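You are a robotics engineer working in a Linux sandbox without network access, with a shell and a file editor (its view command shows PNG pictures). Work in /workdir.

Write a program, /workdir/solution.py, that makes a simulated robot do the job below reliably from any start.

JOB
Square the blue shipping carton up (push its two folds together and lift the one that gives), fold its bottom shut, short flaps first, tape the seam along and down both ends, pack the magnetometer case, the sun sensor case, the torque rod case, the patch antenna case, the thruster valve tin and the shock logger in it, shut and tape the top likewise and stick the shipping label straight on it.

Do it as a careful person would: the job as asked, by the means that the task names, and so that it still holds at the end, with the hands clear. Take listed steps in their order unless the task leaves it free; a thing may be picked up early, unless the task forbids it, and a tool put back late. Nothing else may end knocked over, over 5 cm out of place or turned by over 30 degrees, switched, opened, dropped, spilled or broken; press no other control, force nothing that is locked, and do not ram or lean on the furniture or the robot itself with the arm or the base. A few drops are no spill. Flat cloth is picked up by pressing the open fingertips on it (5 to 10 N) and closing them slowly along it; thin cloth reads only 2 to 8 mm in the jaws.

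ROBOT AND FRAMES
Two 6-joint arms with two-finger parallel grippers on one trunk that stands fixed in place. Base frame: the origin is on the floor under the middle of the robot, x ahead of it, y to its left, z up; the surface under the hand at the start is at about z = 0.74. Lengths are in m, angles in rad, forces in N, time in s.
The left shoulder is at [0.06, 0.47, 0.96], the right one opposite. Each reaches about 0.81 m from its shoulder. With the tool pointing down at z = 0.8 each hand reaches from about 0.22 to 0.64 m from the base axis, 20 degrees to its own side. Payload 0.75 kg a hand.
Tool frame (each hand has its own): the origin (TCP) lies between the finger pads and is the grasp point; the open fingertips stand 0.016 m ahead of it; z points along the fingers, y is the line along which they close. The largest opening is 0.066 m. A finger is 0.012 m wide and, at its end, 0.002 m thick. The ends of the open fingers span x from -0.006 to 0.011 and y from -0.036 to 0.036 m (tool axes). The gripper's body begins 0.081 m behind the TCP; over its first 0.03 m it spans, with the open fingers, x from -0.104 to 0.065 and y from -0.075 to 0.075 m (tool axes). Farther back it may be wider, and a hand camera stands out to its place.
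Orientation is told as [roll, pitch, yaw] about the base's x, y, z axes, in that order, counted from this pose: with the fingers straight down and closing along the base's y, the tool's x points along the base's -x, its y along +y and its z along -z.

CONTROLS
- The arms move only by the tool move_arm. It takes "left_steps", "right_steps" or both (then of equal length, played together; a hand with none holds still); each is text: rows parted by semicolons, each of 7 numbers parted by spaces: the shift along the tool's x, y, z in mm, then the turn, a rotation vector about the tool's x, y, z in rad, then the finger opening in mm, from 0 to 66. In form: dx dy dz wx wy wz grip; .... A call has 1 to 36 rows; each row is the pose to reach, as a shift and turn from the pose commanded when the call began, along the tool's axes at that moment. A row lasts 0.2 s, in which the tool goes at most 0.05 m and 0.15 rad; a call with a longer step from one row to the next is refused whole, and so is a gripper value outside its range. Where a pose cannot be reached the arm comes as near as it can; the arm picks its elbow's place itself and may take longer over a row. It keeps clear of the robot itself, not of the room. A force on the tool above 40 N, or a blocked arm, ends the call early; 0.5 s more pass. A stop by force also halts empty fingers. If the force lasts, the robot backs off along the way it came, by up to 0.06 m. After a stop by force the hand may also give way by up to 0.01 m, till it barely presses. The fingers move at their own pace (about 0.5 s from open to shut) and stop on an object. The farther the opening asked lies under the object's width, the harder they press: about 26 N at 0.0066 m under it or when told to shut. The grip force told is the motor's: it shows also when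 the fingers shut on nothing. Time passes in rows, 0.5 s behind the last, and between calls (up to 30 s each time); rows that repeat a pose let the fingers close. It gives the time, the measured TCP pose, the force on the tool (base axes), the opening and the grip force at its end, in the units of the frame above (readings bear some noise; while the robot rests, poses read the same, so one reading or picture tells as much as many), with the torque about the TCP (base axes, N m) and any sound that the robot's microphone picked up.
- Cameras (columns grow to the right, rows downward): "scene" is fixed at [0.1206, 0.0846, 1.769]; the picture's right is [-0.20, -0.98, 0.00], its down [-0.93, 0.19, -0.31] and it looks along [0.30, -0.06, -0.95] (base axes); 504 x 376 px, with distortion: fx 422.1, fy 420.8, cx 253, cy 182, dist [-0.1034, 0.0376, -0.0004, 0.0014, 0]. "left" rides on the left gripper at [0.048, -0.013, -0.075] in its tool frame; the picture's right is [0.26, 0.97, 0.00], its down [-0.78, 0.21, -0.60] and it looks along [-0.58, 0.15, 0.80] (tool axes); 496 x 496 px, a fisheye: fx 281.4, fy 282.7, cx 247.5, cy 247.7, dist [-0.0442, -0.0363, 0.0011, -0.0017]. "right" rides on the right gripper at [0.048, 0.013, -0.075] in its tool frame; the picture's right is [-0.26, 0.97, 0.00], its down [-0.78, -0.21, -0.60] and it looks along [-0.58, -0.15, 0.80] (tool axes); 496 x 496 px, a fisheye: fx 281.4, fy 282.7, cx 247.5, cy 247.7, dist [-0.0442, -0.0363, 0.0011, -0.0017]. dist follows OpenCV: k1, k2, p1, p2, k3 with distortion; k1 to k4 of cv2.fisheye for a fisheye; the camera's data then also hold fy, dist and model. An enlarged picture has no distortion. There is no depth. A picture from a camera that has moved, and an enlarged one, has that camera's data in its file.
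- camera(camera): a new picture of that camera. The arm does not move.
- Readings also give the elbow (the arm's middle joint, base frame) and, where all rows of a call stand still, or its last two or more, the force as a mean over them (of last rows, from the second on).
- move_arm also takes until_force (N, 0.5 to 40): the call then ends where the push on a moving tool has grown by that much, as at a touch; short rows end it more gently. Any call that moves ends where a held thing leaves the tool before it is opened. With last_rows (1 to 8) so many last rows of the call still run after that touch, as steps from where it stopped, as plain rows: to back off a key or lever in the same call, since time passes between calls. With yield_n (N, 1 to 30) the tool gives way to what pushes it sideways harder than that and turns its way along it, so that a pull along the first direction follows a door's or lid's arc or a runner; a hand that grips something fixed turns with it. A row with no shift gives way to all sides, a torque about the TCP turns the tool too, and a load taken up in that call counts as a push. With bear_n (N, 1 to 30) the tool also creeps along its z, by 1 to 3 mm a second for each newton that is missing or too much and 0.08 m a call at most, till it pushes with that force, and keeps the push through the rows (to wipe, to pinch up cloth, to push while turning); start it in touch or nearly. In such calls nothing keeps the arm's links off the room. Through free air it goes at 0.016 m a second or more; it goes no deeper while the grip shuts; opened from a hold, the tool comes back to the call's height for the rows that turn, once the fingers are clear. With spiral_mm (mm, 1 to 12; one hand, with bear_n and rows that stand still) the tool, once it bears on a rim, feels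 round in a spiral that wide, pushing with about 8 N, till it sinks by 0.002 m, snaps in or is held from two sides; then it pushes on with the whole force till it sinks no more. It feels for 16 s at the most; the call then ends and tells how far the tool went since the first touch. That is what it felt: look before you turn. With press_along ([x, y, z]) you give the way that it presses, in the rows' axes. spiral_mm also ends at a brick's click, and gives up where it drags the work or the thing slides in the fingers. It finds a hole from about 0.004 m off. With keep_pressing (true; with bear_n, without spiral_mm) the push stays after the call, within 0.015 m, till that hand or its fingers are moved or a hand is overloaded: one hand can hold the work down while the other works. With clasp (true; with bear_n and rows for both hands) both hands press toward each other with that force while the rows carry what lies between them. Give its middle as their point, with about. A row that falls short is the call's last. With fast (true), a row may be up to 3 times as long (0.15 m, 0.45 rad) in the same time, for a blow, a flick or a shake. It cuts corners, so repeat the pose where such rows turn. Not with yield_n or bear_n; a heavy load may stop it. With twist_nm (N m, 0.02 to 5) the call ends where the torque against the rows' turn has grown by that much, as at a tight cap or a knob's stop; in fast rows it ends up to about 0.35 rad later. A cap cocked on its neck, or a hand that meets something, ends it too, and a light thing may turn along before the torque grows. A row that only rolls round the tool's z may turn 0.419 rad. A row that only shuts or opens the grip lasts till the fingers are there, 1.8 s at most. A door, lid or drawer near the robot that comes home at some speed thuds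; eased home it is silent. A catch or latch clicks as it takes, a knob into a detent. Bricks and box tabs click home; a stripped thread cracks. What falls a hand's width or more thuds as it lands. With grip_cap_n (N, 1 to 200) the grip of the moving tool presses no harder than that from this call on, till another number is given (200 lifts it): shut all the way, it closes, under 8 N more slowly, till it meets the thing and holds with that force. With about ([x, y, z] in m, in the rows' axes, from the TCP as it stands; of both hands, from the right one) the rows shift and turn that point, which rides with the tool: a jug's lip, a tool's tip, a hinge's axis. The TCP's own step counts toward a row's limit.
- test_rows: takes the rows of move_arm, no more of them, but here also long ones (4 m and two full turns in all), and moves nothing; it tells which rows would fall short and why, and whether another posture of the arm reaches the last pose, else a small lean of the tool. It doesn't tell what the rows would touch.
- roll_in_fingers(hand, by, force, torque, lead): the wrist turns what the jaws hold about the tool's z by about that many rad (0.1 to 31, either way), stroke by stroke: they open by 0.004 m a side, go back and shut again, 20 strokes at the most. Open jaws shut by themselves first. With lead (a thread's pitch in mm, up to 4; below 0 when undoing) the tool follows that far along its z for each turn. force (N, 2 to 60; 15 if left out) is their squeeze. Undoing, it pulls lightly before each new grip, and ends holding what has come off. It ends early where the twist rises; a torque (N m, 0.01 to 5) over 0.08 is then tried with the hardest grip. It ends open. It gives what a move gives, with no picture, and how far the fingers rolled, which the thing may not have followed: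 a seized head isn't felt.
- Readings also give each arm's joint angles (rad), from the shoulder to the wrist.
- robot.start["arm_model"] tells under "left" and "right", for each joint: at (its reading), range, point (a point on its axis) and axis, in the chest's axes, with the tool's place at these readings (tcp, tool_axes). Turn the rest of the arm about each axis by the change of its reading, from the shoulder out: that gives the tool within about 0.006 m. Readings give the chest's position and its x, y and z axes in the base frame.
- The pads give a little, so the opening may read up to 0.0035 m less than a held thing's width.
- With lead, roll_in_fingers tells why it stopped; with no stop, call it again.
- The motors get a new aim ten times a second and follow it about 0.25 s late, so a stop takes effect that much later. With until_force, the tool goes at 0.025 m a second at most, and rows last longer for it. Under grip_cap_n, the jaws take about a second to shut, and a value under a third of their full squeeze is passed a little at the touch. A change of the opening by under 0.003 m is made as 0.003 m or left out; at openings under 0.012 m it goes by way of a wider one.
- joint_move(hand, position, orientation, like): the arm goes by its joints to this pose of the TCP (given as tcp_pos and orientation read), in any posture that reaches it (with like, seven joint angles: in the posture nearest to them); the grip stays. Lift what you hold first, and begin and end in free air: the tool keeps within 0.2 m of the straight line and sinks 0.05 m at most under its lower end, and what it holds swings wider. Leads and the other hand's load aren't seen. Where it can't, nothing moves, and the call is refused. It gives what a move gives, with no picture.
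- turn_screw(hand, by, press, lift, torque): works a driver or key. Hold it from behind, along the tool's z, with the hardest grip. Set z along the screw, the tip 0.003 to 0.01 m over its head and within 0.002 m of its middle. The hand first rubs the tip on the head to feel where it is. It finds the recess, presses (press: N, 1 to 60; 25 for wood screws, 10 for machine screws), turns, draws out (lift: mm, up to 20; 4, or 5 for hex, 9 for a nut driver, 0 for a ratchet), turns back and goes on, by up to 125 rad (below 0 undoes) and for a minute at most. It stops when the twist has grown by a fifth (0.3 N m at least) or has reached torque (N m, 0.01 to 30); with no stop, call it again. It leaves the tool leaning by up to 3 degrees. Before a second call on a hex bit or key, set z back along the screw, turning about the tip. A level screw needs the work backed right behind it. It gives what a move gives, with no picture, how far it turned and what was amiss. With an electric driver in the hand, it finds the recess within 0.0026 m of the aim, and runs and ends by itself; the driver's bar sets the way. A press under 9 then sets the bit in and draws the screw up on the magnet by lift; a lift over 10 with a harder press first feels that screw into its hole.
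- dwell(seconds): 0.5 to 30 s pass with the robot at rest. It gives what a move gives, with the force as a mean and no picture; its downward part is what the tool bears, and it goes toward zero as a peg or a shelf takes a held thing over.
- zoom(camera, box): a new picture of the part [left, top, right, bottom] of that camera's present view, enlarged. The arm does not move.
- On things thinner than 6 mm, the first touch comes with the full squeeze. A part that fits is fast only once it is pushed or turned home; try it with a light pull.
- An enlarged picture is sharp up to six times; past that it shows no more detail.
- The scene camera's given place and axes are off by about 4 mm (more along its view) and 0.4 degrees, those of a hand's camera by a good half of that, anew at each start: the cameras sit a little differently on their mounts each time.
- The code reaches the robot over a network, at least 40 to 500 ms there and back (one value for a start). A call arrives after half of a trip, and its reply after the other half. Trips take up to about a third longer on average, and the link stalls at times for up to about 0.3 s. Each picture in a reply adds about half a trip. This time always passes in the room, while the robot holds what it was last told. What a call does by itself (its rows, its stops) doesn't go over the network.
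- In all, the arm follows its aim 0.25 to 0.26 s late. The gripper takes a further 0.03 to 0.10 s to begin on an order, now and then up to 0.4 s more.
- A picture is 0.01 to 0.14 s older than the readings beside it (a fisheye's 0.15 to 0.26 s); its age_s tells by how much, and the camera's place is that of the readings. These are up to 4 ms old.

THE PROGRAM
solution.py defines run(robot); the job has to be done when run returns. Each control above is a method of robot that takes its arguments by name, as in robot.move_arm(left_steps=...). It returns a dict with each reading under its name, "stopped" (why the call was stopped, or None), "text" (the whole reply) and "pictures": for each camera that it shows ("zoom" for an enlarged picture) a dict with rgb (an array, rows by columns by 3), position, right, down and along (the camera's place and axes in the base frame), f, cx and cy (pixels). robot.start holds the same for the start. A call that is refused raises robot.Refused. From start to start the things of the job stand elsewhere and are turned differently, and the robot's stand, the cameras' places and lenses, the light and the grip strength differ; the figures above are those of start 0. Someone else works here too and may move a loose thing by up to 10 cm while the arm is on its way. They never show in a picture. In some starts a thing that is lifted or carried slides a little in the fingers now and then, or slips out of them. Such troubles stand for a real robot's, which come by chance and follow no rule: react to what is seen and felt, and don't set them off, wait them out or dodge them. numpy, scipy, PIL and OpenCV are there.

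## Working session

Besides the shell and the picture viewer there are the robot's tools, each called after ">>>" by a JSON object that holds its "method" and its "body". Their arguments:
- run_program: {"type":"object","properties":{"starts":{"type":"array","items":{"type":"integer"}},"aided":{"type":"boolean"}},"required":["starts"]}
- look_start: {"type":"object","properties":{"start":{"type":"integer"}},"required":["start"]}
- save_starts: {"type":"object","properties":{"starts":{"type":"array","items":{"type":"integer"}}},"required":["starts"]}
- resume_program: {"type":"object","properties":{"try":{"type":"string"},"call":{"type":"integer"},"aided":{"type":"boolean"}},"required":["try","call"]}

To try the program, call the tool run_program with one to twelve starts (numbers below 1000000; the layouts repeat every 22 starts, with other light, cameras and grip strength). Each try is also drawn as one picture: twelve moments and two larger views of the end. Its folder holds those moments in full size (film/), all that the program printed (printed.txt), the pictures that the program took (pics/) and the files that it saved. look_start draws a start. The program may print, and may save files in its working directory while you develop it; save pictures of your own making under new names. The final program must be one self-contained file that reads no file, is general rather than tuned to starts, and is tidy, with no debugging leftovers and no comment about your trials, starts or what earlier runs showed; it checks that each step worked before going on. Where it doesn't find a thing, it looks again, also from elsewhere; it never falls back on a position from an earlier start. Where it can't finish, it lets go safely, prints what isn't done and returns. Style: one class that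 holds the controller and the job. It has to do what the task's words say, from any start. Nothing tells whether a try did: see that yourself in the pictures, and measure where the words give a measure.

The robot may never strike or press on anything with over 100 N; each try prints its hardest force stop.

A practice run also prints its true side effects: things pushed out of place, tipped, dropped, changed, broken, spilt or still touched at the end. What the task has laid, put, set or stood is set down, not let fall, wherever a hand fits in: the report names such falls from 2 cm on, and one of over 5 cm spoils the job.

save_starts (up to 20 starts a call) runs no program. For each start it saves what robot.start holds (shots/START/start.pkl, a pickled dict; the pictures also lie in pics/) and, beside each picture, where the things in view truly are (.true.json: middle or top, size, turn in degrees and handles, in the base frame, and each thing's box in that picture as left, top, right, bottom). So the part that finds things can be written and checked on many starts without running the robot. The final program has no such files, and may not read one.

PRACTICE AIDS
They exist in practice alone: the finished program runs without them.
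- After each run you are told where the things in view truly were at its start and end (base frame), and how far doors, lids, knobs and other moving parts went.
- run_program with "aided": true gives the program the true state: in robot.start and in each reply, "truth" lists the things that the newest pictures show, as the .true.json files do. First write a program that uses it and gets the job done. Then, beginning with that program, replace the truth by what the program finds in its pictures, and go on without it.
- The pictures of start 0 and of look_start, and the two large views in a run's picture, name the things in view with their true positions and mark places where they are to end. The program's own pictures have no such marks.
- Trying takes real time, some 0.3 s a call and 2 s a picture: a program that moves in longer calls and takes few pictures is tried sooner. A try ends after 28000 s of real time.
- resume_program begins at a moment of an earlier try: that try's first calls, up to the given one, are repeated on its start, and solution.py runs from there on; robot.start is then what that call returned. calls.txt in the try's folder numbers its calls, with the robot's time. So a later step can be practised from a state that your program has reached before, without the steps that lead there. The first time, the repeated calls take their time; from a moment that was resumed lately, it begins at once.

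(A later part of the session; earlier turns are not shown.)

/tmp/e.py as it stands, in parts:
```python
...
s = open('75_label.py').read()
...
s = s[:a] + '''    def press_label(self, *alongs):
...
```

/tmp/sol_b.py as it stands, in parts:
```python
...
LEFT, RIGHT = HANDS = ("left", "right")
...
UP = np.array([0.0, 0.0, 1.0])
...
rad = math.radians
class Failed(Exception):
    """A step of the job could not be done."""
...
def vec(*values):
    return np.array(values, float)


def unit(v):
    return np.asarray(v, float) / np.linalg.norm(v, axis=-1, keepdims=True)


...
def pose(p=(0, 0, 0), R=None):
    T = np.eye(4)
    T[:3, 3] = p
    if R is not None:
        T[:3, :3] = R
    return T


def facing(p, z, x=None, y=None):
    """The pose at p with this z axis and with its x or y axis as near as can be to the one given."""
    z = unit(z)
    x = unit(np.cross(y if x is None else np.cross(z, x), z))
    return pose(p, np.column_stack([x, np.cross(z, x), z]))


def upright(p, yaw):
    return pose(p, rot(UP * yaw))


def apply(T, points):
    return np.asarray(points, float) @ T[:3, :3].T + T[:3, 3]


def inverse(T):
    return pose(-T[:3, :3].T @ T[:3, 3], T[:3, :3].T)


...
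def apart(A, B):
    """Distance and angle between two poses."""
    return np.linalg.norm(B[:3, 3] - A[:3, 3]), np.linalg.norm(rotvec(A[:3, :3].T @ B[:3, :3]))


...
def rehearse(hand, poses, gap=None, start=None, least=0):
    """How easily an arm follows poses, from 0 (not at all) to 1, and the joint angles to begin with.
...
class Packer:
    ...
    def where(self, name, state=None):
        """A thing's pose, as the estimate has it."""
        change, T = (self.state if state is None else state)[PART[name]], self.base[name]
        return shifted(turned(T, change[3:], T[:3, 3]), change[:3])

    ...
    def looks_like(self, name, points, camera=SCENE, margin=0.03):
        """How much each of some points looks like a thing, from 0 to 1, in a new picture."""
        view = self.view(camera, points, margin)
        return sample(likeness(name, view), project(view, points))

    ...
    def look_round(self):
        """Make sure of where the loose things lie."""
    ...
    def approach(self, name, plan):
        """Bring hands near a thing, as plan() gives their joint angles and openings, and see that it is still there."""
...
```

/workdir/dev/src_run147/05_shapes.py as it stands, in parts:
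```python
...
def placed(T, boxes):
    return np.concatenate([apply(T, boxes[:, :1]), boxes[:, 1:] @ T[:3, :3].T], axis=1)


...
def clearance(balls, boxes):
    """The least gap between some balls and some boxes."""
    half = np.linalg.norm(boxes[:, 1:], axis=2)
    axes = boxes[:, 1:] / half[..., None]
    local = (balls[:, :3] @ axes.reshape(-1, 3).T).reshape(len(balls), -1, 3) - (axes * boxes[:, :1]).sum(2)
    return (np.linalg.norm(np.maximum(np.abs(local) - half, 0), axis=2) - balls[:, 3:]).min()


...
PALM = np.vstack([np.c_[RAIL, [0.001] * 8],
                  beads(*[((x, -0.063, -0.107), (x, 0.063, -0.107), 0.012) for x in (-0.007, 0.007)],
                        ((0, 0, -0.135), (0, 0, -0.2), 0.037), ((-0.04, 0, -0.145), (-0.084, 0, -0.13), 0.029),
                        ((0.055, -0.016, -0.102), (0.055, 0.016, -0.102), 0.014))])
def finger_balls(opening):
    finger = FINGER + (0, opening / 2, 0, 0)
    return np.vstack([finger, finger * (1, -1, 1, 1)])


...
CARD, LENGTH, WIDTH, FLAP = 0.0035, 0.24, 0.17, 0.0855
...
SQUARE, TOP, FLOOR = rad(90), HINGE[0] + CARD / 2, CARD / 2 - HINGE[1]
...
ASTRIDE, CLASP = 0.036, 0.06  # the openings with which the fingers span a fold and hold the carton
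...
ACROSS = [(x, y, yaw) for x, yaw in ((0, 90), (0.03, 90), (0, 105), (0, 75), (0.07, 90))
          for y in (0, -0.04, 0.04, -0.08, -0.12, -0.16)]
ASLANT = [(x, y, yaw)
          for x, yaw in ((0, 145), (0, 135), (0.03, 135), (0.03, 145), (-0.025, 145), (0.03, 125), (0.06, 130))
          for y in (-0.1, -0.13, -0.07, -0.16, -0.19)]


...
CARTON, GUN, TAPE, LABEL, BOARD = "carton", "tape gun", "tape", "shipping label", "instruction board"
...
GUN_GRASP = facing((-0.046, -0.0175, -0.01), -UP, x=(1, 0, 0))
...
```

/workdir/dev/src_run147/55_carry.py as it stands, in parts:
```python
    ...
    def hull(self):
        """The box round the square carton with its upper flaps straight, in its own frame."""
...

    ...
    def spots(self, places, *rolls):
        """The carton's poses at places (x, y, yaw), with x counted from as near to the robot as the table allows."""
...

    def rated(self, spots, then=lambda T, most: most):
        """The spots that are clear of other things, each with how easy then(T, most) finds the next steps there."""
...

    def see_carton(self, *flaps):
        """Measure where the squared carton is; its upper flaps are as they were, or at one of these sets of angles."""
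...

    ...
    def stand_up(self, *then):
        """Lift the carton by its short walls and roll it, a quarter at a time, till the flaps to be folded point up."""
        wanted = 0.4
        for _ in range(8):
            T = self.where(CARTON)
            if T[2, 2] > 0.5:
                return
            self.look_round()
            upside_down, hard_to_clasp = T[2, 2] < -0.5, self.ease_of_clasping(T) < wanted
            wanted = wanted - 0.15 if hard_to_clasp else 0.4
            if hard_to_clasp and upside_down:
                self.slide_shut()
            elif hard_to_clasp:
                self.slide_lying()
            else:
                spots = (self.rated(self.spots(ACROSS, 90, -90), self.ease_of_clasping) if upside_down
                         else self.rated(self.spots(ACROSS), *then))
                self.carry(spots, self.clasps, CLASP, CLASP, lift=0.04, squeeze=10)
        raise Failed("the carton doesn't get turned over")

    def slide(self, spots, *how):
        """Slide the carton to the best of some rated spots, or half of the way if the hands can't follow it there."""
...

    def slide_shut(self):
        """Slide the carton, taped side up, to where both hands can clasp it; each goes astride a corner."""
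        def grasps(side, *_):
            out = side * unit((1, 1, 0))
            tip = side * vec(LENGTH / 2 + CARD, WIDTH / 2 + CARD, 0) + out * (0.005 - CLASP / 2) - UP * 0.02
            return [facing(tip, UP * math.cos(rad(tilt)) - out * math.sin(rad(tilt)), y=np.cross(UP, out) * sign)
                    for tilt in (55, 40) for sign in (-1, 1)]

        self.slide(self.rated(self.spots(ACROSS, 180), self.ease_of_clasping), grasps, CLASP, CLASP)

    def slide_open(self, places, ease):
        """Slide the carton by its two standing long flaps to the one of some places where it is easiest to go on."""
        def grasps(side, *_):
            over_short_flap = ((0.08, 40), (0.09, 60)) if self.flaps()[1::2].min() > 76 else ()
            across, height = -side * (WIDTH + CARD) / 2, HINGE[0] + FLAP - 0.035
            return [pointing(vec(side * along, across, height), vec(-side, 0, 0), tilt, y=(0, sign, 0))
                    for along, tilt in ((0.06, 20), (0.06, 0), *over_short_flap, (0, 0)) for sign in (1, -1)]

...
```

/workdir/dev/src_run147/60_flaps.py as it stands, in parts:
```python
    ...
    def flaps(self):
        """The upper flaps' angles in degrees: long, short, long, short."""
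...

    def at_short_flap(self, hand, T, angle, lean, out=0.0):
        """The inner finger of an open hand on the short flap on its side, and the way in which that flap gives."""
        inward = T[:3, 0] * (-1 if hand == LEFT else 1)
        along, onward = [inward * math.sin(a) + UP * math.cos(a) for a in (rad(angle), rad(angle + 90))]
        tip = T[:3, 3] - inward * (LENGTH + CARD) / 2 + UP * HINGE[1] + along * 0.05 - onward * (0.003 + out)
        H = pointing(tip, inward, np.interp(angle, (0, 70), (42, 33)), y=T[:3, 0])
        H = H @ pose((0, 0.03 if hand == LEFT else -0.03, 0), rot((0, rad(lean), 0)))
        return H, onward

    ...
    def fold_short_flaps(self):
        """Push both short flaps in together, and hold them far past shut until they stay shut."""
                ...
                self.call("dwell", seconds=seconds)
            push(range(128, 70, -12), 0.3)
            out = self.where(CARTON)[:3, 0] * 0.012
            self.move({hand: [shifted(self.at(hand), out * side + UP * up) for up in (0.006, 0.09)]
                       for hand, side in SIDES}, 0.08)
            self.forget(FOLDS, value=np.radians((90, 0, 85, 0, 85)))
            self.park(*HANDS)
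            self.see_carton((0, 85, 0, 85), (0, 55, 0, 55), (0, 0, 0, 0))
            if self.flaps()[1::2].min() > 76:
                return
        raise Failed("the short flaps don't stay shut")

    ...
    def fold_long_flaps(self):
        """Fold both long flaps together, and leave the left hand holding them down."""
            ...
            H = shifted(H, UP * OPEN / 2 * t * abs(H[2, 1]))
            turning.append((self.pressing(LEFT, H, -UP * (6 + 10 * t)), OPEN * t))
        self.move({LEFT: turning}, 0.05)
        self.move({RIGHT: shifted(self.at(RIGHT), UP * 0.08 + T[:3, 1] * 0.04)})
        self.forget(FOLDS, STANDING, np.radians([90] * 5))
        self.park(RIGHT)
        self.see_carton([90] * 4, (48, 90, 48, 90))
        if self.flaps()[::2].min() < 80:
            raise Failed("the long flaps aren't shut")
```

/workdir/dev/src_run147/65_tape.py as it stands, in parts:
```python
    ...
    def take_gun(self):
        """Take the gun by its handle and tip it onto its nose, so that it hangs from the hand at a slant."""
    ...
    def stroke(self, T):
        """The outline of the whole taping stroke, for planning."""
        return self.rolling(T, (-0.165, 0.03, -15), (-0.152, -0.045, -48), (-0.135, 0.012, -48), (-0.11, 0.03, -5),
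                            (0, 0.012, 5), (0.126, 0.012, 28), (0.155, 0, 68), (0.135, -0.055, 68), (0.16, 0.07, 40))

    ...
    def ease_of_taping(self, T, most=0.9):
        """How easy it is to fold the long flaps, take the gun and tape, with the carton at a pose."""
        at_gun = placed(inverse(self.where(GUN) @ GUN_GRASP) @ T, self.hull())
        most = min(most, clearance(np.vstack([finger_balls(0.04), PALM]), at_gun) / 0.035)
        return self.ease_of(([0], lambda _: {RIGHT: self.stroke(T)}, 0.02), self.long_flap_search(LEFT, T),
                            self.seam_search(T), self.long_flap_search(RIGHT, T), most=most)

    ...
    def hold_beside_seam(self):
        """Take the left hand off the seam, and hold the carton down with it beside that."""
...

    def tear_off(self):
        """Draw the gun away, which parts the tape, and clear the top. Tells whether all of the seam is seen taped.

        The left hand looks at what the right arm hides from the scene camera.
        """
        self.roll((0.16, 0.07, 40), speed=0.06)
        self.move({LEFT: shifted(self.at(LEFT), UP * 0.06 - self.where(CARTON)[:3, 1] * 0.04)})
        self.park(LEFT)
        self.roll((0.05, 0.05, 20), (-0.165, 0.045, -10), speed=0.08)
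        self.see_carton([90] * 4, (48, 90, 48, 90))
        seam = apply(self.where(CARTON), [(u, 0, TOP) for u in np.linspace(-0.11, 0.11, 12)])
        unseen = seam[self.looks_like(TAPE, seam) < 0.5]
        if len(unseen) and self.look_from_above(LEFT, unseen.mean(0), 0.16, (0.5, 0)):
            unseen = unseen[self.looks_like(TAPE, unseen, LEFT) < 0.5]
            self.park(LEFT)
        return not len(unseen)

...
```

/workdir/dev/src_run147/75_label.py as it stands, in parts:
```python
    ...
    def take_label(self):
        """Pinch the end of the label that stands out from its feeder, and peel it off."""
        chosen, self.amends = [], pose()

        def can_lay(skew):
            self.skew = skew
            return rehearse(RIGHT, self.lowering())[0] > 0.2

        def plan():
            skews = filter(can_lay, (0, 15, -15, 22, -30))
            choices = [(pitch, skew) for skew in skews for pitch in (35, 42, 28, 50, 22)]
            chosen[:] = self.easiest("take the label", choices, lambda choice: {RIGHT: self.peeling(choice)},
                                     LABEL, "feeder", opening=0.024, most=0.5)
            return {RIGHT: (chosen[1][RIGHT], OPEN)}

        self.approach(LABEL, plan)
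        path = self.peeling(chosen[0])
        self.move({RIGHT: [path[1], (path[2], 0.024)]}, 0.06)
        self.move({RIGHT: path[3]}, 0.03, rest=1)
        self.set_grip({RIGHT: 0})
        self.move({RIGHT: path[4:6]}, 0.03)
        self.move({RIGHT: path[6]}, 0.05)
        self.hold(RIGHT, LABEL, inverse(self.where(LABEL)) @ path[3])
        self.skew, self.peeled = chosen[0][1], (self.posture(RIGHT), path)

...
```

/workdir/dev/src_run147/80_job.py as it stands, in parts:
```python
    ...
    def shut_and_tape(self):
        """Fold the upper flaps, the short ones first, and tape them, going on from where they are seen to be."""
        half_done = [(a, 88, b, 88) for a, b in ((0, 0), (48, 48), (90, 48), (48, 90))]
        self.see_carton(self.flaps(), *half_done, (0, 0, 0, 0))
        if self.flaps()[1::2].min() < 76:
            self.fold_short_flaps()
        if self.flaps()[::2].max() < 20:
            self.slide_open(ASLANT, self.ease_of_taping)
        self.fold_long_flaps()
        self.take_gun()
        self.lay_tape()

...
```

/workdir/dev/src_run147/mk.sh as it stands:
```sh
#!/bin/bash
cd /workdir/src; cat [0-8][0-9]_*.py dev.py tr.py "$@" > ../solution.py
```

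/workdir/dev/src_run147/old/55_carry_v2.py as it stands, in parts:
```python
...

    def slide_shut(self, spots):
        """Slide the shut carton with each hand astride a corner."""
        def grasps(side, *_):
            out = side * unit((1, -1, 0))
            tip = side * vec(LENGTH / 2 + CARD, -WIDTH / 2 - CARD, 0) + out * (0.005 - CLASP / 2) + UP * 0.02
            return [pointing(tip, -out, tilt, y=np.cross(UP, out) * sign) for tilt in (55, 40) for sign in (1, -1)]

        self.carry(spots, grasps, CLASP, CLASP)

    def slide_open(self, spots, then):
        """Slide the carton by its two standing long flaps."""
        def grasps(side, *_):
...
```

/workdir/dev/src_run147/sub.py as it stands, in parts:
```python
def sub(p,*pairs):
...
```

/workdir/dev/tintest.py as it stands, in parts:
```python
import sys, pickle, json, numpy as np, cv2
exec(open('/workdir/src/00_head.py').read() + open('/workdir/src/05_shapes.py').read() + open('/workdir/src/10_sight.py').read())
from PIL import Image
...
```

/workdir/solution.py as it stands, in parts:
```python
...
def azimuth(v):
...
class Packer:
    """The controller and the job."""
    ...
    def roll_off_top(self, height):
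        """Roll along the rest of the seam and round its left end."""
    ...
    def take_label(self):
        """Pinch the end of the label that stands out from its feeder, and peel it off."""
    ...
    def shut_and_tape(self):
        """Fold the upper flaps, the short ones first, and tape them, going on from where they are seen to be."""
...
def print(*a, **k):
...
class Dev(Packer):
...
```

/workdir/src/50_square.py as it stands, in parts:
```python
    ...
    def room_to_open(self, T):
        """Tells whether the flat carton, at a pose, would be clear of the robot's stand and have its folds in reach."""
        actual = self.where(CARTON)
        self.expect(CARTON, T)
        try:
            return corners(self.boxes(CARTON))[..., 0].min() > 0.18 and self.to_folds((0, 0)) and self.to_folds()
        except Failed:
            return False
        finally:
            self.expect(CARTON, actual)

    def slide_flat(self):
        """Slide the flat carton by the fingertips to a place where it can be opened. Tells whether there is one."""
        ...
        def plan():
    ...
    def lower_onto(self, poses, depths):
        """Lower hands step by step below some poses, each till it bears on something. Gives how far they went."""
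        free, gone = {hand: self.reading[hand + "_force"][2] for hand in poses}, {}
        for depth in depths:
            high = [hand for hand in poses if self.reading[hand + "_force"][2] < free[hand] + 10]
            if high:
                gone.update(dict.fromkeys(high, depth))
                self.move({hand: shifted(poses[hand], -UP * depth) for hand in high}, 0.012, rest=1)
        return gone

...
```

```bash
cd /workdir/src; cp -r /workdir/src /workdir/dev/src_run152; cat sub.py; PYTHONPATH=. python3 - <<'E'
from sub import sub
sub('50_square.py',('''        free, gone = {hand: self.reading[hand + "_force"][2] for hand in poses}, {}
        for depth in depths:
            high = [hand for hand in poses if self.reading[hand + "_force"][2] < free[hand] + 10]
''','''        free, high, gone = {hand: self.reading[hand + "_force"][2] for hand in poses}, list(poses), {}
        for depth in depths:
            high = [hand for hand in high if self.reading[hand + "_force"][2] < free[hand] + 10]
'''))
sub('05_shapes.py',('''ASLANT = [(x, y, yaw)
          for x, yaw in ((0, 145), (0, 135), (0.03, 135), (0.03, 145), (-0.025, 145), (0.03, 125), (0.06, 130))
          for y in (-0.1, -0.13, -0.07, -0.16, -0.19)]
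''','''ASLANT = [(x, y, yaw) for x, yaw in ((0, 140), (0, 135), (0, 145), (0.03, 135), (-0.025, 140), (-0.025, 145),
                                     (0.03, 145), (0.03, 125), (0.06, 130))
          for y in (-0.13, -0.1, -0.16, -0.07, -0.19)]
'''))
sub('55_carry.py',('''                self.slide_shut()
''','''                self.slide_shut(self.rated(self.spots(ACROSS, 180), self.ease_of_clasping))
'''),('''    def slide_shut(self):
        """Slide the carton, taped side up, to where both hands can clasp it; each goes astride a corner."""
        def grasps(side, *_):
            out = side * unit((1, 1, 0))
            tip = side * vec(LENGTH / 2 + CARD, WIDTH / 2 + CARD, 0) + out * (0.005 - CLASP / 2) - UP * 0.02
            return [facing(tip, UP * math.cos(rad(tilt)) - out * math.sin(rad(tilt)), y=np.cross(UP, out) * sign)
                    for tilt in (55, 40) for sign in (-1, 1)]

        self.slide(self.rated(self.spots(ACROSS, 180), self.ease_of_clasping), grasps, CLASP, CLASP)
''','''    def slide_shut(self, spots):
        """Slide the carton, folded side up, to the best of some rated spots; each hand goes astride a corner."""
        def grasps(side, start, _):
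            up = np.round(start[2, :3])
            corner = side * vec(1, -up[2], 0)
            tip = corner * (LENGTH / 2 + CARD, WIDTH / 2 + CARD, 0) + unit(corner) * (0.005 - CLASP / 2) + up * 0.02
            return [facing(tip, -up * math.cos(rad(tilt)) - unit(corner) * math.sin(rad(tilt)),
                           y=np.cross(up, corner) * sign) for tilt in (55, 40) for sign in (1, -1)]

        self.slide(spots, grasps, CLASP, CLASP)
'''))
sub('60_flaps.py',('''            raise Failed("the long flaps aren't shut")
''','''            raise Failed("the long flaps aren't shut")
        if apart(T, self.where(CARTON))[1] > rad(7) and rehearse(RIGHT, self.stroke(self.where(CARTON)))[0] < 0.4:
            raise Failed("the carton has turned away")
'''))
sub('65_tape.py',('''(0.135, -0.055, 68), (0.16, 0.07, 40))''','''(0.135, -0.04, 68), (0.16, 0.07, 40))'''),
('''        """How easy it is to fold the long flaps, take the gun and tape, with the carton at a pose."""
        at_gun = placed(inverse(self.where(GUN) @ GUN_GRASP) @ T, self.hull())
        most = min(most, clearance(np.vstack([finger_balls(0.04), PALM]), at_gun) / 0.035)
''','''        """How easy it is to fold the long flaps, which turns the carton a little, to take the gun and to tape."""
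        at_gun = placed(inverse(self.where(GUN) @ GUN_GRASP) @ T, self.hull())
        most = min(most, clearance(np.vstack([finger_balls(0.04), PALM]), at_gun) / 0.035,
                   0.2 + rehearse(RIGHT, self.stroke(T @ upright((0, 0, 0), rad(5))))[0])
'''),
('''    def tear_off(self):
''','''    def bare_seam(self):
        """Of twelve points along the seam, those at which the scene camera shows no tape."""
        seam = apply(self.where(CARTON), [(u, 0, TOP) for u in np.linspace(-0.11, 0.11, 12)])
        return seam[self.looks_like(TAPE, seam) < 0.5]

    def tear_off(self):
'''),
('''        seam = apply(self.where(CARTON), [(u, 0, TOP) for u in np.linspace(-0.11, 0.11, 12)])
        unseen = seam[self.looks_like(TAPE, seam) < 0.5]
        if len(unseen) and''','''        unseen = self.bare_seam()
        if len(unseen) and'''))
sub('75_label.py',('''        self.approach(LABEL, plan)
''','''        try:
            plan()
        except Failed:
            self.slide_shut(self.rated(self.spots([place for place in ASLANT if place[2] < 140])))
        self.approach(LABEL, plan)
'''))
sub('80_job.py',('''        half_done = [(a, 88, b, 88) for a, b in ((0, 0), (48, 48), (90, 48), (48, 90))]
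        self.see_carton(self.flaps(), *half_done, (0, 0, 0, 0))
        if self.flaps()[1::2].min() < 76:
            self.fold_short_flaps()
        if self.flaps()[::2].max() < 20:
            self.slide_open(ASLANT, self.ease_of_taping)
        self.fold_long_flaps()
        self.take_gun()
''','''        half_done = [(a, 88, b, 88) for a, b in ((0, 0), (48, 48), (90, 48), (48, 90)) if self.short_flaps_shut()]
        self.see_carton(self.flaps(), *half_done, (0, 0, 0, 0))
        if not self.short_flaps_shut():
            self.fold_short_flaps()
        if self.flaps()[::2].max() < 20:
            self.slide_open(ASLANT, self.ease_of_taping)
        elif (ease := self.ease_of_taping(self.where(CARTON))) < 0.4:
            self.look_round()
            if better := [spot for spot in self.rated(self.spots(ASLANT), self.ease_of_taping) if spot[1] > ease + 0.2]:
                self.slide_shut(better)
        if self.flaps().min() > 76 and len(self.bare_seam()) < 8:
            self.hold_beside_seam()
        else:
            self.fold_long_flaps()
        self.take_gun()
'''))
sub('60_flaps.py',('''    def at_short_flap(self''','''    def short_flaps_shut(self):
        return self.flaps()[1::2].min() > 76

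    def at_short_flap(self'''),('''            if self.flaps()[1::2].min() > 76:
''','''            if self.short_flaps_shut():
'''))
sub('55_carry.py',('if self.flaps()[1::2].min() > 76 else ()','if self.short_flaps_shut() else ()'))
E
grep -n "76" [0-8]*.py | grep flaps; awk 'length>120' [0-8]*.py; cat dry_more.py dryall.sh drylay.sh laysum.sh; python3 --version; ps aux | grep -c "dry.py"; nproc
```

```text
def sub(p,*pairs):
    s=open(p).read()
    for a,b in pairs:
        assert s.count(a)==1,(p,a,s.count(a)); s=s.replace(a,b)
    open(p,'w').write(s)
60_flaps.py:9:        return self.flaps()[1::2].min() > 76
60_flaps.py:107:        self.move({RIGHT: [pushing(RIGHT, 90, 4, along) for along in (-0.076, -0.07)]}, 0.05)
80_job.py:16:        if self.flaps().min() > 76 and len(self.bare_seam()) < 8:
import textwrap
_SRC=open(os.environ.get('SOL','/workdir/solution.py')).read()
def patch(name,*pairs):
    i=_SRC.index('    def '+name+'('); m=re.search(r'\n(    def |    # ---|\S)',_SRC[i+8:]); src=textwrap.dedent(_SRC[i:i+8+m.start()])
    for a,b in pairs:
        assert a in src,(name,a); src=src.replace(a,b)
    exec(src,globals()); setattr(Packer,name,globals()[name])
patch('lift_fold',(' and span() > LENGTH + WIDTH - 0.015',''),(' and 0.005 < before - span() < 0.028',''))
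_roll=Packer.roll
Packer.roll=lambda s,*a,**k:_roll(s,*a,**k) or True
patch('press_roller',('(trails(point + inward * depth) - free > (0.009, 0.0004)).any()','trails(point + inward * depth) is not None and depth > 0.03'))
Packer.looks_like=lambda s,n,p,*a,**k:np.full(len(p),float(n==TAPE))
patch('pick',('abs(self.gap(hand) - width) > 0.006','False'))
Packer.gap=lambda s,h:max(s.reading[h+'_finger_gap'],{GUN:0.0216,LABEL:0,None:0}.get(s.holding[h],min(ITEMS.get(s.holding[h],(0,0))[:2])))
patch('grasp_handle',('abs(self.gap(RIGHT) - 0.022) > 0.004','False'))

Packer.line_up=lambda s:None
Packer.upper_side=Dev.upper_side=lambda s,T: round(T[2,2])
#!/bin/bash
# dryall.sh [starts]: last lines of dry runs
for s in ${@:-0 1 2 3 4 5 6 7 8 9 10 11 12 13 14 15 16 17 18 19 20 21}; do echo $s; done | OMP_NUM_THREADS=1 OPENBLAS_NUM_THREADS=1 xargs -P2 -I{} sh -c '/workdir/src/dry.py {} > /tmp/dry/out{}.txt 2>&1'
for s in ${@:-0 1 2 3 4 5 6 7 8 9 10 11 12 13 14 15 16 17 18 19 20 21}; do echo "$s: $(grep '^==' /tmp/dry/out$s.txt | tail -1) $(grep -h 'Mishap\|Failed\|Error\|JUMP\|^NOTE' /tmp/dry/out$s.txt | head -${N:-3} | tr '\n' ' ') $(tail -1 /tmp/dry/out$s.txt | cut -c1-16)"; done
#!/bin/bash
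# drylay.sh seeds...: dry runs on made-up layouts
for s in "$@"; do echo $s; done | OMP_NUM_THREADS=1 OPENBLAS_NUM_THREADS=1 xargs -P${P:-1} -I{} sh -c 'LAY={} /workdir/src/dry.py $(({} % 22)) > /tmp/dry/lay{}.txt 2>&1'
#!/bin/bash
n=0; for f in $(ls /tmp/dry/lay*.txt | sort -V); do tail -1 $f | grep -q "dry end" || continue; n=$((n+1)); m=$(grep -h '^==\|Mishap\|Failed\|Error\|JUMP\|NOT DONE' $f | awk '/^==/{s=$2; next} {k=s": "$0; if(!(k in c)) o[++i]=k; c[k]++} END{for(j=1;j<=i;j++) printf "%s x%d; ", o[j], c[o[j]]}' | cut -c1-${W:-260}); [ -n "$m" ] && echo "$(basename $f .txt) $m"; done; echo "$n done"
Python 3.13.15
4
2
```

```bash
cd /workdir/src; pkill -f drylay.sh; pkill -f xargs; pkill -f dry.py; ./laysum.sh; cat > inj.py <<'E'

# dev only: forced mishaps
def askew(s, by):
    T = s.where(CARTON); s.slide_shut([(T @ upright((0, 0, 0), rad(by)), 0.9)]); T = s.where(CARTON); print('NOTE askew %.2f,%.2f,%d' % (*T[:2, 3], round(math.degrees(azimuth(T[:3, 0])))), '')
_once = set()
def first_time(k):
    if k in _once: return False
    _once.add(k); return True
def roll_off_top_i(s, h):
    Packer.roll_off_top(s, h)
    if not s.lower_flaps and first_time('a'): raise Failed('INJECTED after the seam')
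def fold_i(s):
    Packer.fold_long_flaps(s)
    if s.lower_flaps and first_time('b'): raise Failed('INJECTED after folding')
def shut_i(s):
    if 'a' in _once and first_time('a2') or 'b' in _once and first_time('b2'): s.see_carton(); askew(s, 18)
    Packer.shut_and_tape(s)
def take_label_i(s):
    if first_time('c'): askew(s, 30)
    Packer.take_label(s)
Dev.roll_off_top, Dev.fold_long_flaps, Dev.shut_and_tape, Dev.take_label = roll_off_top_i, fold_i, shut_i, take_label_i
E
./mk.sh y.py inj.py; cp ../solution.py /tmp/sol_i.py; time SOL=/tmp/sol_i.py N=12 ./dryall.sh 4 6 7 9
```

```text
lay8 3: JUMP left 0.5625576779762299 x1; 
lay22 10: Mishap: there is no room to take the torque rod case. x4; 10: NOT DONE pack the torque rod case x2; 
lay54 16: Mishap: there is no room to take the label. x4; 16: NOT DONE lay the label on x2; 
lay65 13: Mishap: there is no room to take the shock logger. x4; 13: NOT DONE pack the shock logger x2; 
lay66 2: Mishap: the right hand can't reach [ 0.65 -0.03  0.74]. x4; 
89 done
4: == 18 see that the label is straight NOTE 0.35,0.00,90  Mishap: INJECTED after the seam. NOTE askew 0.35,-0.13,158  NOTE 0.35,-0.13,140  NOTE 0.38,0.04,90  Mishap: INJECTED after folding. NOTE askew 0.35,-0.13,158  NOTE 0.35,-0.13,140  NOTE askew 0.35,-0.13,155   dry end 4 1655.3
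6: == 18 see that the label is straight NOTE 0.35,0.00,90  Mishap: INJECTED after the seam. NOTE askew 0.35,-0.13,158  NOTE 0.35,-0.13,140  NOTE 0.35,-0.04,90  Mishap: INJECTED after folding. NOTE askew 0.35,-0.13,158  NOTE 0.35,-0.13,140  NOTE askew 0.35,-0.13,155   dry end 6 1704.7
7: == 18 see that the label is straight NOTE 0.35,0.00,90  Mishap: INJECTED after the seam. NOTE askew 0.35,-0.13,158  NOTE 0.35,-0.13,140  NOTE 0.42,0.04,90  Mishap: INJECTED after folding. NOTE askew 0.35,-0.13,158  NOTE 0.35,-0.13,140  NOTE askew 0.35,-0.13,155   dry end 7 1697.2
9: == 18 see that the label is straight NOTE 0.35,-0.04,90  Mishap: INJECTED after the seam. NOTE askew 0.35,-0.13,158  NOTE 0.35,-0.13,140  NOTE 0.38,0.04,90  Mishap: INJECTED after folding. NOTE askew 0.35,-0.13,158  NOTE 0.35,-0.13,140  NOTE askew 0.35,-0.13,155   dry end 9 1715.6
real	1m45.461s
user	3m12.678s
sys	0m1.612s
```

```bash
cd /workdir/src; ./mk.sh y.py; cp ../solution.py /tmp/sol_b.py; (SOL=/tmp/sol_b.py N=5 ./dryall.sh > /tmp/dryall.txt 2>&1; SOL=/tmp/sol_b.py P=2 ./drylay.sh 54 65 66 22) > /dev/null 2>&1 &
sleep 1; ./mk.sh y.py inj.py
```

```text
(no output)
```

>>> {"method": "run_program", "body": {"starts": [180,182,227,177,187,155], "aided": true}}

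```text
start 180: the program ran to its end; ended at 1019 s after 466 calls; force stops 0; side effects: none; picture: runs/153_start180/film.png
truly, at the start (base frame, m): blue shipping carton middle [0.355, 0.014, 0.742], turned -77.0 degrees; magnetometer case middle [0.452, 0.347, 0.754], turned 130.0 degrees; blue shipping carton inside top [0.311, 0.004, 0.828], turned -77.0 degrees; sun sensor case middle [0.295, 0.361, 0.753], turned -83.0 degrees; torque rod case middle [0.651, 0.191, 0.754], turned -94.0 degrees; patch antenna case middle [0.435, 0.251, 0.751], turned -99.0 degrees; thruster valve tin middle [0.584, 0.301, 0.756], turned -6.0 degrees; shock logger middle [0.367, 0.467, 0.75], turned 113.0 degrees; shipping label middle [0.728, -0.36, 0.815], turned -74.0 degrees; blue shipping carton left wall middle [0.347, 0.048, 0.749], turned to 2.0 degrees (shut 90.0, open 0.0); blue shipping carton front bottom flap middle [0.263, -0.007, 0.742], turned to 0.0 degrees (shut 90.0, open 0.0); blue shipping carton left bottom flap middle [0.259, 0.028, 0.749], turned to 0.0 degrees (shut 90.0, open 0.0); blue shipping carton back wall middle [0.392, -0.152, 0.752], turned to 178.0 degrees (shut 90.0, open 0.0); blue shipping carton front top flap middle [0.446, 0.034, 0.742], turned to 0.0 degrees (shut 90.0, open 0.0); blue shipping carton left top flap middle [0.435, 0.068, 0.749], turned to 0.0 degrees (shut 90.0, open 0.0); blue shipping carton back bottom flap middle [0.301, -0.173, 0.752], turned to 0.0 degrees (shut 90.0, open 0.0)
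truly, at the end (base frame, m): blue shipping carton middle [0.296, -0.209, 0.876], turned -40.0 degrees; magnetometer case middle [0.452, 0.347, 0.754], turned 130.0 degrees; blue shipping carton inside top [0.352, -0.143, 0.921], turned -40.0 degrees; sun sensor case middle [0.295, 0.361, 0.753], turned -83.0 degrees; torque rod case middle [0.563, 0.196, 0.754], turned -101.0 degrees; patch antenna case middle [0.435, 0.251, 0.751], turned -99.0 degrees; thruster valve tin middle [0.584, 0.301, 0.756], turned -6.0 degrees; shock logger middle [0.367, 0.467, 0.75], turned 113.0 degrees; shipping label middle [0.728, -0.36, 0.815], turned -74.0 degrees
truly, parts that move: blue shipping carton left wall turns from 90 (shut) to 0 (open) degrees: 2 at the start, 2 to 92.1 on the way, 91.6 at the end; blue shipping carton front bottom flap turns from 90 (shut) to 0 (open) degrees: 0 at the start, 0 to 90.3 on the way, 89.5 at the end; blue shipping carton left bottom flap turns from 90 (shut) to 0 (open) degrees: 0 at the start, 0 to 149.1 on the way, 90.1 at the end; blue shipping carton back wall turns from 90 (shut) to 0 (open) degrees: 178 at the start, 45 to 178 on the way, 88.4 at the end; blue shipping carton front top flap turns from 90 (shut) to 0 (open) degrees: 0 at the start, 0 to 2.1 on the way, 0.6 at the end; blue shipping carton left top flap turns from 90 (shut) to 0 (open) degrees: 0 at the start, 0 to 0 on the way, 0 at the end; blue shipping carton back bottom flap turns from 90 (shut) to 0 (open) degrees: 0 at the start, -0.4 to 90.3 on the way, 90.3 at the end; blue shipping carton back top flap turns from 90 (shut) to 0 (open) degrees: 0 at the start, -3 to 1.5 on the way, -1.8 at the end
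NOT DONE shut and tape its bottom

start 182: the program ran to its end; ended at 1992 s after 773 calls; force stops 0; side effects: none; picture: runs/153_start182/film.png
truly, at the start (base frame, m): blue shipping carton middle [0.423, 0.058, 0.742], turned -85.0 degrees; magnetometer case middle [0.492, 0.458, 0.754], turned 11.0 degrees; blue shipping carton inside top [0.379, 0.054, 0.828], turned -85.0 degrees; sun sensor case middle [0.303, 0.261, 0.753], turned 77.0 degrees; torque rod case middle [0.519, 0.311, 0.754], turned -170.0 degrees; patch antenna case middle [0.646, 0.377, 0.751], turned 22.0 degrees; thruster valve tin middle [0.382, 0.253, 0.756], turned -108.0 degrees; shock logger middle [0.355, 0.379, 0.75], turned -54.0 degrees; shipping label middle [0.76, -0.315, 0.815], turned -128.0 degrees; blue shipping carton front bottom flap middle [0.33, 0.05, 0.742], turned to 0.0 degrees (shut 90.0, open 0.0); blue shipping carton left bottom flap middle [0.33, 0.085, 0.749], turned to 0.0 degrees (shut 90.0, open 0.0); blue shipping carton back bottom flap middle [0.344, -0.119, 0.752], turned to 0.0 degrees (shut 90.0, open 0.0); blue shipping carton left wall middle [0.42, 0.093, 0.749], turned to 2.0 degrees (shut 90.0, open 0.0); blue shipping carton back wall middle [0.438, -0.111, 0.752], turned to 178.0 degrees (shut 90.0, open 0.0); blue shipping carton left top flap middle [0.51, 0.101, 0.749], turned to 0.0 degrees (shut 90.0, open 0.0); blue shipping carton front top flap middle [0.517, 0.066, 0.742], turned to 0.0 degrees (shut 90.0, open 0.0)
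truly, at the end (base frame, m): blue shipping carton middle [0.406, -0.065, 0.792], turned -42.0 degrees; magnetometer case middle [0.426, -0.144, 0.761], turned -45.0 degrees; blue shipping carton inside top [0.348, -0.129, 0.748], turned -42.0 degrees; sun sensor case middle [0.376, -0.087, 0.758], turned -42.0 degrees; torque rod case middle [0.382, -0.19, 0.761], turned 144.0 degrees; patch antenna case middle [0.318, -0.039, 0.758], turned -130.0 degrees; thruster valve tin middle [0.316, -0.155, 0.759], turned -58.0 degrees; shock logger middle [0.272, -0.094, 0.757], turned 132.0 degrees; shipping label middle [0.321, -0.154, 0.846], turned 46.0 degrees
truly, parts that move: blue shipping carton front bottom flap turns from 90 (shut) to 0 (open) degrees: 0 at the start, -0.2 to 90.4 on the way, 90 at the end; blue shipping carton left bottom flap turns from 90 (shut) to 0 (open) degrees: 0 at the start, 0 to 150.5 on the way, 89.7 at the end; blue shipping carton back bottom flap turns from 90 (shut) to 0 (open) degrees: 0 at the start, -0.8 to 90.3 on the way, 90 at the end; blue shipping carton left wall turns from 90 (shut) to 0 (open) degrees: 2 at the start, 2 to 92.1 on the way, 90.7 at the end; blue shipping carton back wall turns from 90 (shut) to 0 (open) degrees: 178 at the start, 45 to 178 on the way, 89.3 at the end; blue shipping carton left top flap turns from 90 (shut) to 0 (open) degrees: 0 at the start, 0 to 143.6 on the way, 89.9 at the end; blue shipping carton front top flap turns from 90 (shut) to 0 (open) degrees: 0 at the start, -1.9 to 90.3 on the way, 90.1 at the end; blue shipping carton back top flap turns from 90 (shut) to 0 (open) degrees: 0 at the start, -4.1 to 90.3 on the way, 89.9 at the end

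start 227: the program ran to its end; ended at 2005 s after 775 calls; force stops 0; side effects: none; picture: runs/153_start227/film.png
truly, at the start (base frame, m): blue shipping carton middle [0.379, 0.074, 0.742], turned -55.0 degrees; magnetometer case middle [0.307, 0.267, 0.754], turned -166.0 degrees; blue shipping carton inside top [0.342, 0.048, 0.828], turned -55.0 degrees; sun sensor case middle [0.552, 0.356, 0.753], turned 92.0 degrees; torque rod case middle [0.553, 0.222, 0.754], turned 79.0 degrees; patch antenna case middle [0.644, 0.179, 0.751], turned -129.0 degrees; thruster valve tin middle [0.355, 0.476, 0.756], turned 112.0 degrees; shock logger middle [0.287, 0.362, 0.75], turned 60.0 degrees; shipping label middle [0.67, -0.312, 0.815], turned -101.0 degrees; blue shipping carton left bottom flap middle [0.285, 0.051, 0.749], turned to 0.0 degrees (shut 90.0, open 0.0); blue shipping carton front bottom flap middle [0.301, 0.02, 0.742], turned to 0.0 degrees (shut 90.0, open 0.0); blue shipping carton left wall middle [0.359, 0.103, 0.749], turned to 2.0 degrees (shut 90.0, open 0.0); blue shipping carton back bottom flap middle [0.398, -0.119, 0.752], turned to 0.0 degrees (shut 90.0, open 0.0); blue shipping carton back wall middle [0.475, -0.066, 0.752], turned to 178.0 degrees (shut 90.0, open 0.0); blue shipping carton left top flap middle [0.433, 0.154, 0.749], turned to 0.0 degrees (shut 90.0, open 0.0); blue shipping carton front top flap middle [0.456, 0.127, 0.742], turned to 0.0 degrees (shut 90.0, open 0.0)
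truly, at the end (base frame, m): blue shipping carton middle [0.376, -0.047, 0.792], turned -23.0 degrees; magnetometer case middle [0.426, -0.125, 0.761], turned 152.0 degrees; blue shipping carton inside top [0.342, -0.127, 0.748], turned -23.0 degrees; sun sensor case middle [0.352, -0.089, 0.758], turned -25.0 degrees; torque rod case middle [0.39, -0.184, 0.761], turned 163.0 degrees; patch antenna case middle [0.283, -0.06, 0.758], turned 68.0 degrees; thruster valve tin middle [0.321, -0.159, 0.759], turned -161.0 degrees; shock logger middle [0.256, -0.117, 0.757], turned -28.0 degrees; shipping label middle [0.319, -0.163, 0.845], turned 66.0 degrees
truly, parts that move: blue shipping carton left bottom flap turns from 90 (shut) to 0 (open) degrees: 0 at the start, 0 to 150.7 on the way, 89.7 at the end; blue shipping carton front bottom flap turns from 90 (shut) to 0 (open) degrees: 0 at the start, 0 to 90.3 on the way, 90 at the end; blue shipping carton left wall turns from 90 (shut) to 0 (open) degrees: 2 at the start, 2 to 92.1 on the way, 90.6 at the end; blue shipping carton back bottom flap turns from 90 (shut) to 0 (open) degrees: 0 at the start, -0.3 to 90.3 on the way, 90 at the end; blue shipping carton back wall turns from 90 (shut) to 0 (open) degrees: 178 at the start, 45 to 178 on the way, 89.4 at the end; blue shipping carton left top flap turns from 90 (shut) to 0 (open) degrees: 0 at the start, 0 to 143.6 on the way, 89.9 at the end; blue shipping carton front top flap turns from 90 (shut) to 0 (open) degrees: 0 at the start, -0.7 to 90.3 on the way, 90.2 at the end; blue shipping carton back top flap turns from 90 (shut) to 0 (open) degrees: 0 at the start, -3.8 to 90.3 on the way, 89.9 at the end

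start 177: the program ran to its end; ended at 741 s after 334 calls; force stops 0; side effects: none; picture: runs/153_start177/film.png
truly, at the start (base frame, m): blue shipping carton middle [0.402, -0.063, 0.742], turned -87.0 degrees; magnetometer case middle [0.589, 0.076, 0.754], turned 91.0 degrees; blue shipping carton inside top [0.357, -0.066, 0.828], turned -87.0 degrees; sun sensor case middle [0.314, 0.209, 0.753], turned -7.0 degrees; torque rod case middle [0.447, 0.349, 0.754], turned 2.0 degrees; patch antenna case middle [0.415, 0.176, 0.751], turned 110.0 degrees; thruster valve tin middle [0.501, 0.227, 0.756], turned -138.0 degrees; shock logger middle [0.319, 0.351, 0.75], turned 152.0 degrees; shipping label middle [0.68, -0.469, 0.815], turned -72.0 degrees; blue shipping carton left bottom flap middle [0.31, -0.034, 0.749], turned to 0.0 degrees (shut 90.0, open 0.0); blue shipping carton front bottom flap middle [0.308, -0.069, 0.742], turned to 0.0 degrees (shut 90.0, open 0.0); blue shipping carton left wall middle [0.4, -0.028, 0.749], turned to 2.0 degrees (shut 90.0, open 0.0); blue shipping carton back bottom flap middle [0.318, -0.238, 0.752], turned to 0.0 degrees (shut 90.0, open 0.0); blue shipping carton back wall middle [0.412, -0.233, 0.752], turned to 178.0 degrees (shut 90.0, open 0.0); blue shipping carton left top flap middle [0.49, -0.023, 0.749], turned to 0.0 degrees (shut 90.0, open 0.0); blue shipping carton front top flap middle [0.496, -0.058, 0.742], turned to 0.0 degrees (shut 90.0, open 0.0)
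truly, at the end (base frame, m): blue shipping carton middle [0.305, -0.186, 0.876], turned -33.0 degrees; magnetometer case middle [0.589, 0.076, 0.754], turned 91.0 degrees; blue shipping carton inside top [0.353, -0.113, 0.921], turned -33.0 degrees; sun sensor case middle [0.314, 0.209, 0.753], turned -7.0 degrees; torque rod case middle [0.447, 0.349, 0.754], turned 2.0 degrees; patch antenna case middle [0.414, 0.256, 0.751], turned 149.0 degrees; thruster valve tin middle [0.501, 0.227, 0.756], turned -138.0 degrees; shock logger middle [0.319, 0.351, 0.75], turned 152.0 degrees; shipping label middle [0.68, -0.469, 0.815], turned -72.0 degrees; red tape gun middle [0.215, -0.54, 0.767], turned 79.0 degrees
truly, parts that move: blue shipping carton left bottom flap turns from 90 (shut) to 0 (open) degrees: 0 at the start, 0 to 149.6 on the way, 90.9 at the end; blue shipping carton front bottom flap turns from 90 (shut) to 0 (open) degrees: 0 at the start, 0 to 90.3 on the way, 53.4 at the end; blue shipping carton left wall turns from 90 (shut) to 0 (open) degrees: 2 at the start, 2 to 92.1 on the way, 91.8 at the end; blue shipping carton back bottom flap turns from 90 (shut) to 0 (open) degrees: 0 at the start, 0 to 90.3 on the way, 53.4 at the end; blue shipping carton back wall turns from 90 (shut) to 0 (open) degrees: 178 at the start, 45 to 178 on the way, 88.2 at the end; blue shipping carton left top flap turns from 90 (shut) to 0 (open) degrees: 0 at the start, 0 to 0 on the way, 0 at the end; blue shipping carton front top flap turns from 90 (shut) to 0 (open) degrees: 0 at the start, 0 to 2.7 on the way, 1.9 at the end; blue shipping carton back top flap turns from 90 (shut) to 0 (open) degrees: 0 at the start, 0 to 2.1 on the way, 1 at the end
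NOT DONE shut and tape its bottom

start 187: the program ran to its end; ended at 2133 s after 758 calls; force stops 0; side effects: none; picture: runs/153_start187/film.png
truly, at the start (base frame, m): blue shipping carton middle [0.359, 0.024, 0.742], turned -90.0 degrees; magnetometer case middle [0.535, 0.258, 0.754], turned 8.0 degrees; blue shipping carton inside top [0.315, 0.024, 0.828], turned -90.0 degrees; sun sensor case middle [0.304, 0.269, 0.753], turned 49.0 degrees; torque rod case middle [0.592, 0.075, 0.754], turned -15.0 degrees; patch antenna case middle [0.317, 0.369, 0.751], turned -156.0 degrees; thruster valve tin middle [0.58, 0.157, 0.756], turned 120.0 degrees; shock logger middle [0.412, 0.257, 0.75], turned 60.0 degrees; shipping label middle [0.75, -0.35, 0.815], turned -60.0 degrees; blue shipping carton back bottom flap middle [0.265, -0.146, 0.752], turned to 0.0 degrees (shut 90.0, open 0.0); blue shipping carton front bottom flap middle [0.265, 0.024, 0.742], turned to 0.0 degrees (shut 90.0, open 0.0); blue shipping carton back wall middle [0.359, -0.146, 0.752], turned to 178.0 degrees (shut 90.0, open 0.0); blue shipping carton left bottom flap middle [0.269, 0.059, 0.749], turned to 0.0 degrees (shut 90.0, open 0.0); blue shipping carton left wall middle [0.359, 0.059, 0.749], turned to 2.0 degrees (shut 90.0, open 0.0); blue shipping carton back top flap middle [0.453, -0.146, 0.752], turned to 0.0 degrees (shut 90.0, open 0.0); blue shipping carton front top flap middle [0.453, 0.024, 0.742], turned to 0.0 degrees (shut 90.0, open 0.0)
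truly, at the end (base frame, m): blue shipping carton middle [0.395, -0.051, 0.792], turned -23.0 degrees; magnetometer case middle [0.444, -0.127, 0.761], turned 152.0 degrees; blue shipping carton inside top [0.361, -0.131, 0.748], turned -23.0 degrees; sun sensor case middle [0.371, -0.091, 0.758], turned -23.0 degrees; torque rod case middle [0.406, -0.186, 0.761], turned -19.0 degrees; patch antenna case middle [0.303, -0.061, 0.758], turned 71.0 degrees; thruster valve tin middle [0.323, -0.156, 0.762], turned 178.0 degrees; shock logger middle [0.271, -0.126, 0.757], turned -18.0 degrees; shipping label middle [0.344, -0.169, 0.845], turned 68.0 degrees
truly, parts that move: blue shipping carton back bottom flap turns from 90 (shut) to 0 (open) degrees: 0 at the start, 0 to 90.3 on the way, 90 at the end; blue shipping carton front bottom flap turns from 90 (shut) to 0 (open) degrees: 0 at the start, -0.1 to 90.3 on the way, 90 at the end; blue shipping carton back wall turns from 90 (shut) to 0 (open) degrees: 178 at the start, 45 to 178 on the way, 89.2 at the end; blue shipping carton left bottom flap turns from 90 (shut) to 0 (open) degrees: 0 at the start, 0 to 149 on the way, 89.7 at the end; blue shipping carton left wall turns from 90 (shut) to 0 (open) degrees: 2 at the start, 2 to 92.1 on the way, 90.8 at the end; blue shipping carton back top flap turns from 90 (shut) to 0 (open) degrees: 0 at the start, -3.6 to 90.3 on the way, 90 at the end; blue shipping carton front top flap turns from 90 (shut) to 0 (open) degrees: 0 at the start, -0.3 to 90.3 on the way, 90.1 at the end; blue shipping carton left top flap turns from 90 (shut) to 0 (open) degrees: 0 at the start, 0 to 143.6 on the way, 89.9 at the end

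start 155: the program ran to its end; ended at 2219 s after 801 calls; force stops 0; side effects: none; picture: runs/153_start155/film.png
truly, at the start (base frame, m): blue shipping carton middle [0.402, -0.064, 0.742], turned -87.0 degrees; magnetometer case middle [0.589, 0.076, 0.754], turned 91.0 degrees; blue shipping carton inside top [0.357, -0.066, 0.828], turned -87.0 degrees; sun sensor case middle [0.314, 0.209, 0.753], turned -7.0 degrees; torque rod case middle [0.447, 0.349, 0.754], turned 1.0 degrees; patch antenna case middle [0.415, 0.176, 0.751], turned 110.0 degrees; thruster valve tin middle [0.501, 0.226, 0.756], turned -138.0 degrees; shock logger middle [0.32, 0.351, 0.75], turned 152.0 degrees; shipping label middle [0.679, -0.469, 0.815], turned -72.0 degrees; blue shipping carton left wall middle [0.4, -0.029, 0.749], turned to 2.0 degrees (shut 90.0, open 0.0); blue shipping carton left bottom flap middle [0.31, -0.034, 0.749], turned to 0.0 degrees (shut 90.0, open 0.0); blue shipping carton left top flap middle [0.49, -0.023, 0.749], turned to 0.0 degrees (shut 90.0, open 0.0); blue shipping carton front bottom flap middle [0.308, -0.069, 0.742], turned to 0.0 degrees (shut 90.0, open 0.0); blue shipping carton back bottom flap middle [0.318, -0.239, 0.752], turned to 0.0 degrees (shut 90.0, open 0.0); blue shipping carton front top flap middle [0.496, -0.058, 0.742], turned to 0.0 degrees (shut 90.0, open 0.0); blue shipping carton back wall middle [0.412, -0.233, 0.752], turned to 178.0 degrees (shut 90.0, open 0.0)
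truly, at the end (base frame, m): blue shipping carton middle [0.387, -0.047, 0.792], turned -20.0 degrees; magnetometer case middle [0.438, -0.121, 0.761], turned 161.0 degrees; blue shipping carton inside top [0.357, -0.128, 0.748], turned -20.0 degrees; sun sensor case middle [0.367, -0.089, 0.758], turned 160.0 degrees; torque rod case middle [0.401, -0.182, 0.761], turned 164.0 degrees; patch antenna case middle [0.289, -0.066, 0.758], turned 166.0 degrees; thruster valve tin middle [0.33, -0.16, 0.761], turned 108.0 degrees; shock logger middle [0.268, -0.132, 0.757], turned 154.0 degrees; shipping label middle [0.342, -0.164, 0.845], turned 71.0 degrees; red tape gun middle [0.434, -0.492, 0.769], turned 21.0 degrees
truly, parts that move: blue shipping carton left wall turns from 90 (shut) to 0 (open) degrees: 2 at the start, 2 to 92.1 on the way, 90.7 at the end; blue shipping carton left bottom flap turns from 90 (shut) to 0 (open) degrees: 0 at the start, 0 to 148.9 on the way, 89.7 at the end; blue shipping carton left top flap turns from 90 (shut) to 0 (open) degrees: 0 at the start, 0 to 143.6 on the way, 89.9 at the end; blue shipping carton front bottom flap turns from 90 (shut) to 0 (open) degrees: 0 at the start, -0.7 to 90.3 on the way, 90 at the end; blue shipping carton back bottom flap turns from 90 (shut) to 0 (open) degrees: 0 at the start, -0.8 to 90.3 on the way, 90 at the end; blue shipping carton front top flap turns from 90 (shut) to 0 (open) degrees: 0 at the start, -0.1 to 90.3 on the way, 90.1 at the end; blue shipping carton back wall turns from 90 (shut) to 0 (open) degrees: 178 at the start, 45 to 178 on the way, 89.3 at the end; blue shipping carton back top flap turns from 90 (shut) to 0 (open) degrees: 0 at the start, -3.7 to 90.3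 on the way, 89.9 at the end
```

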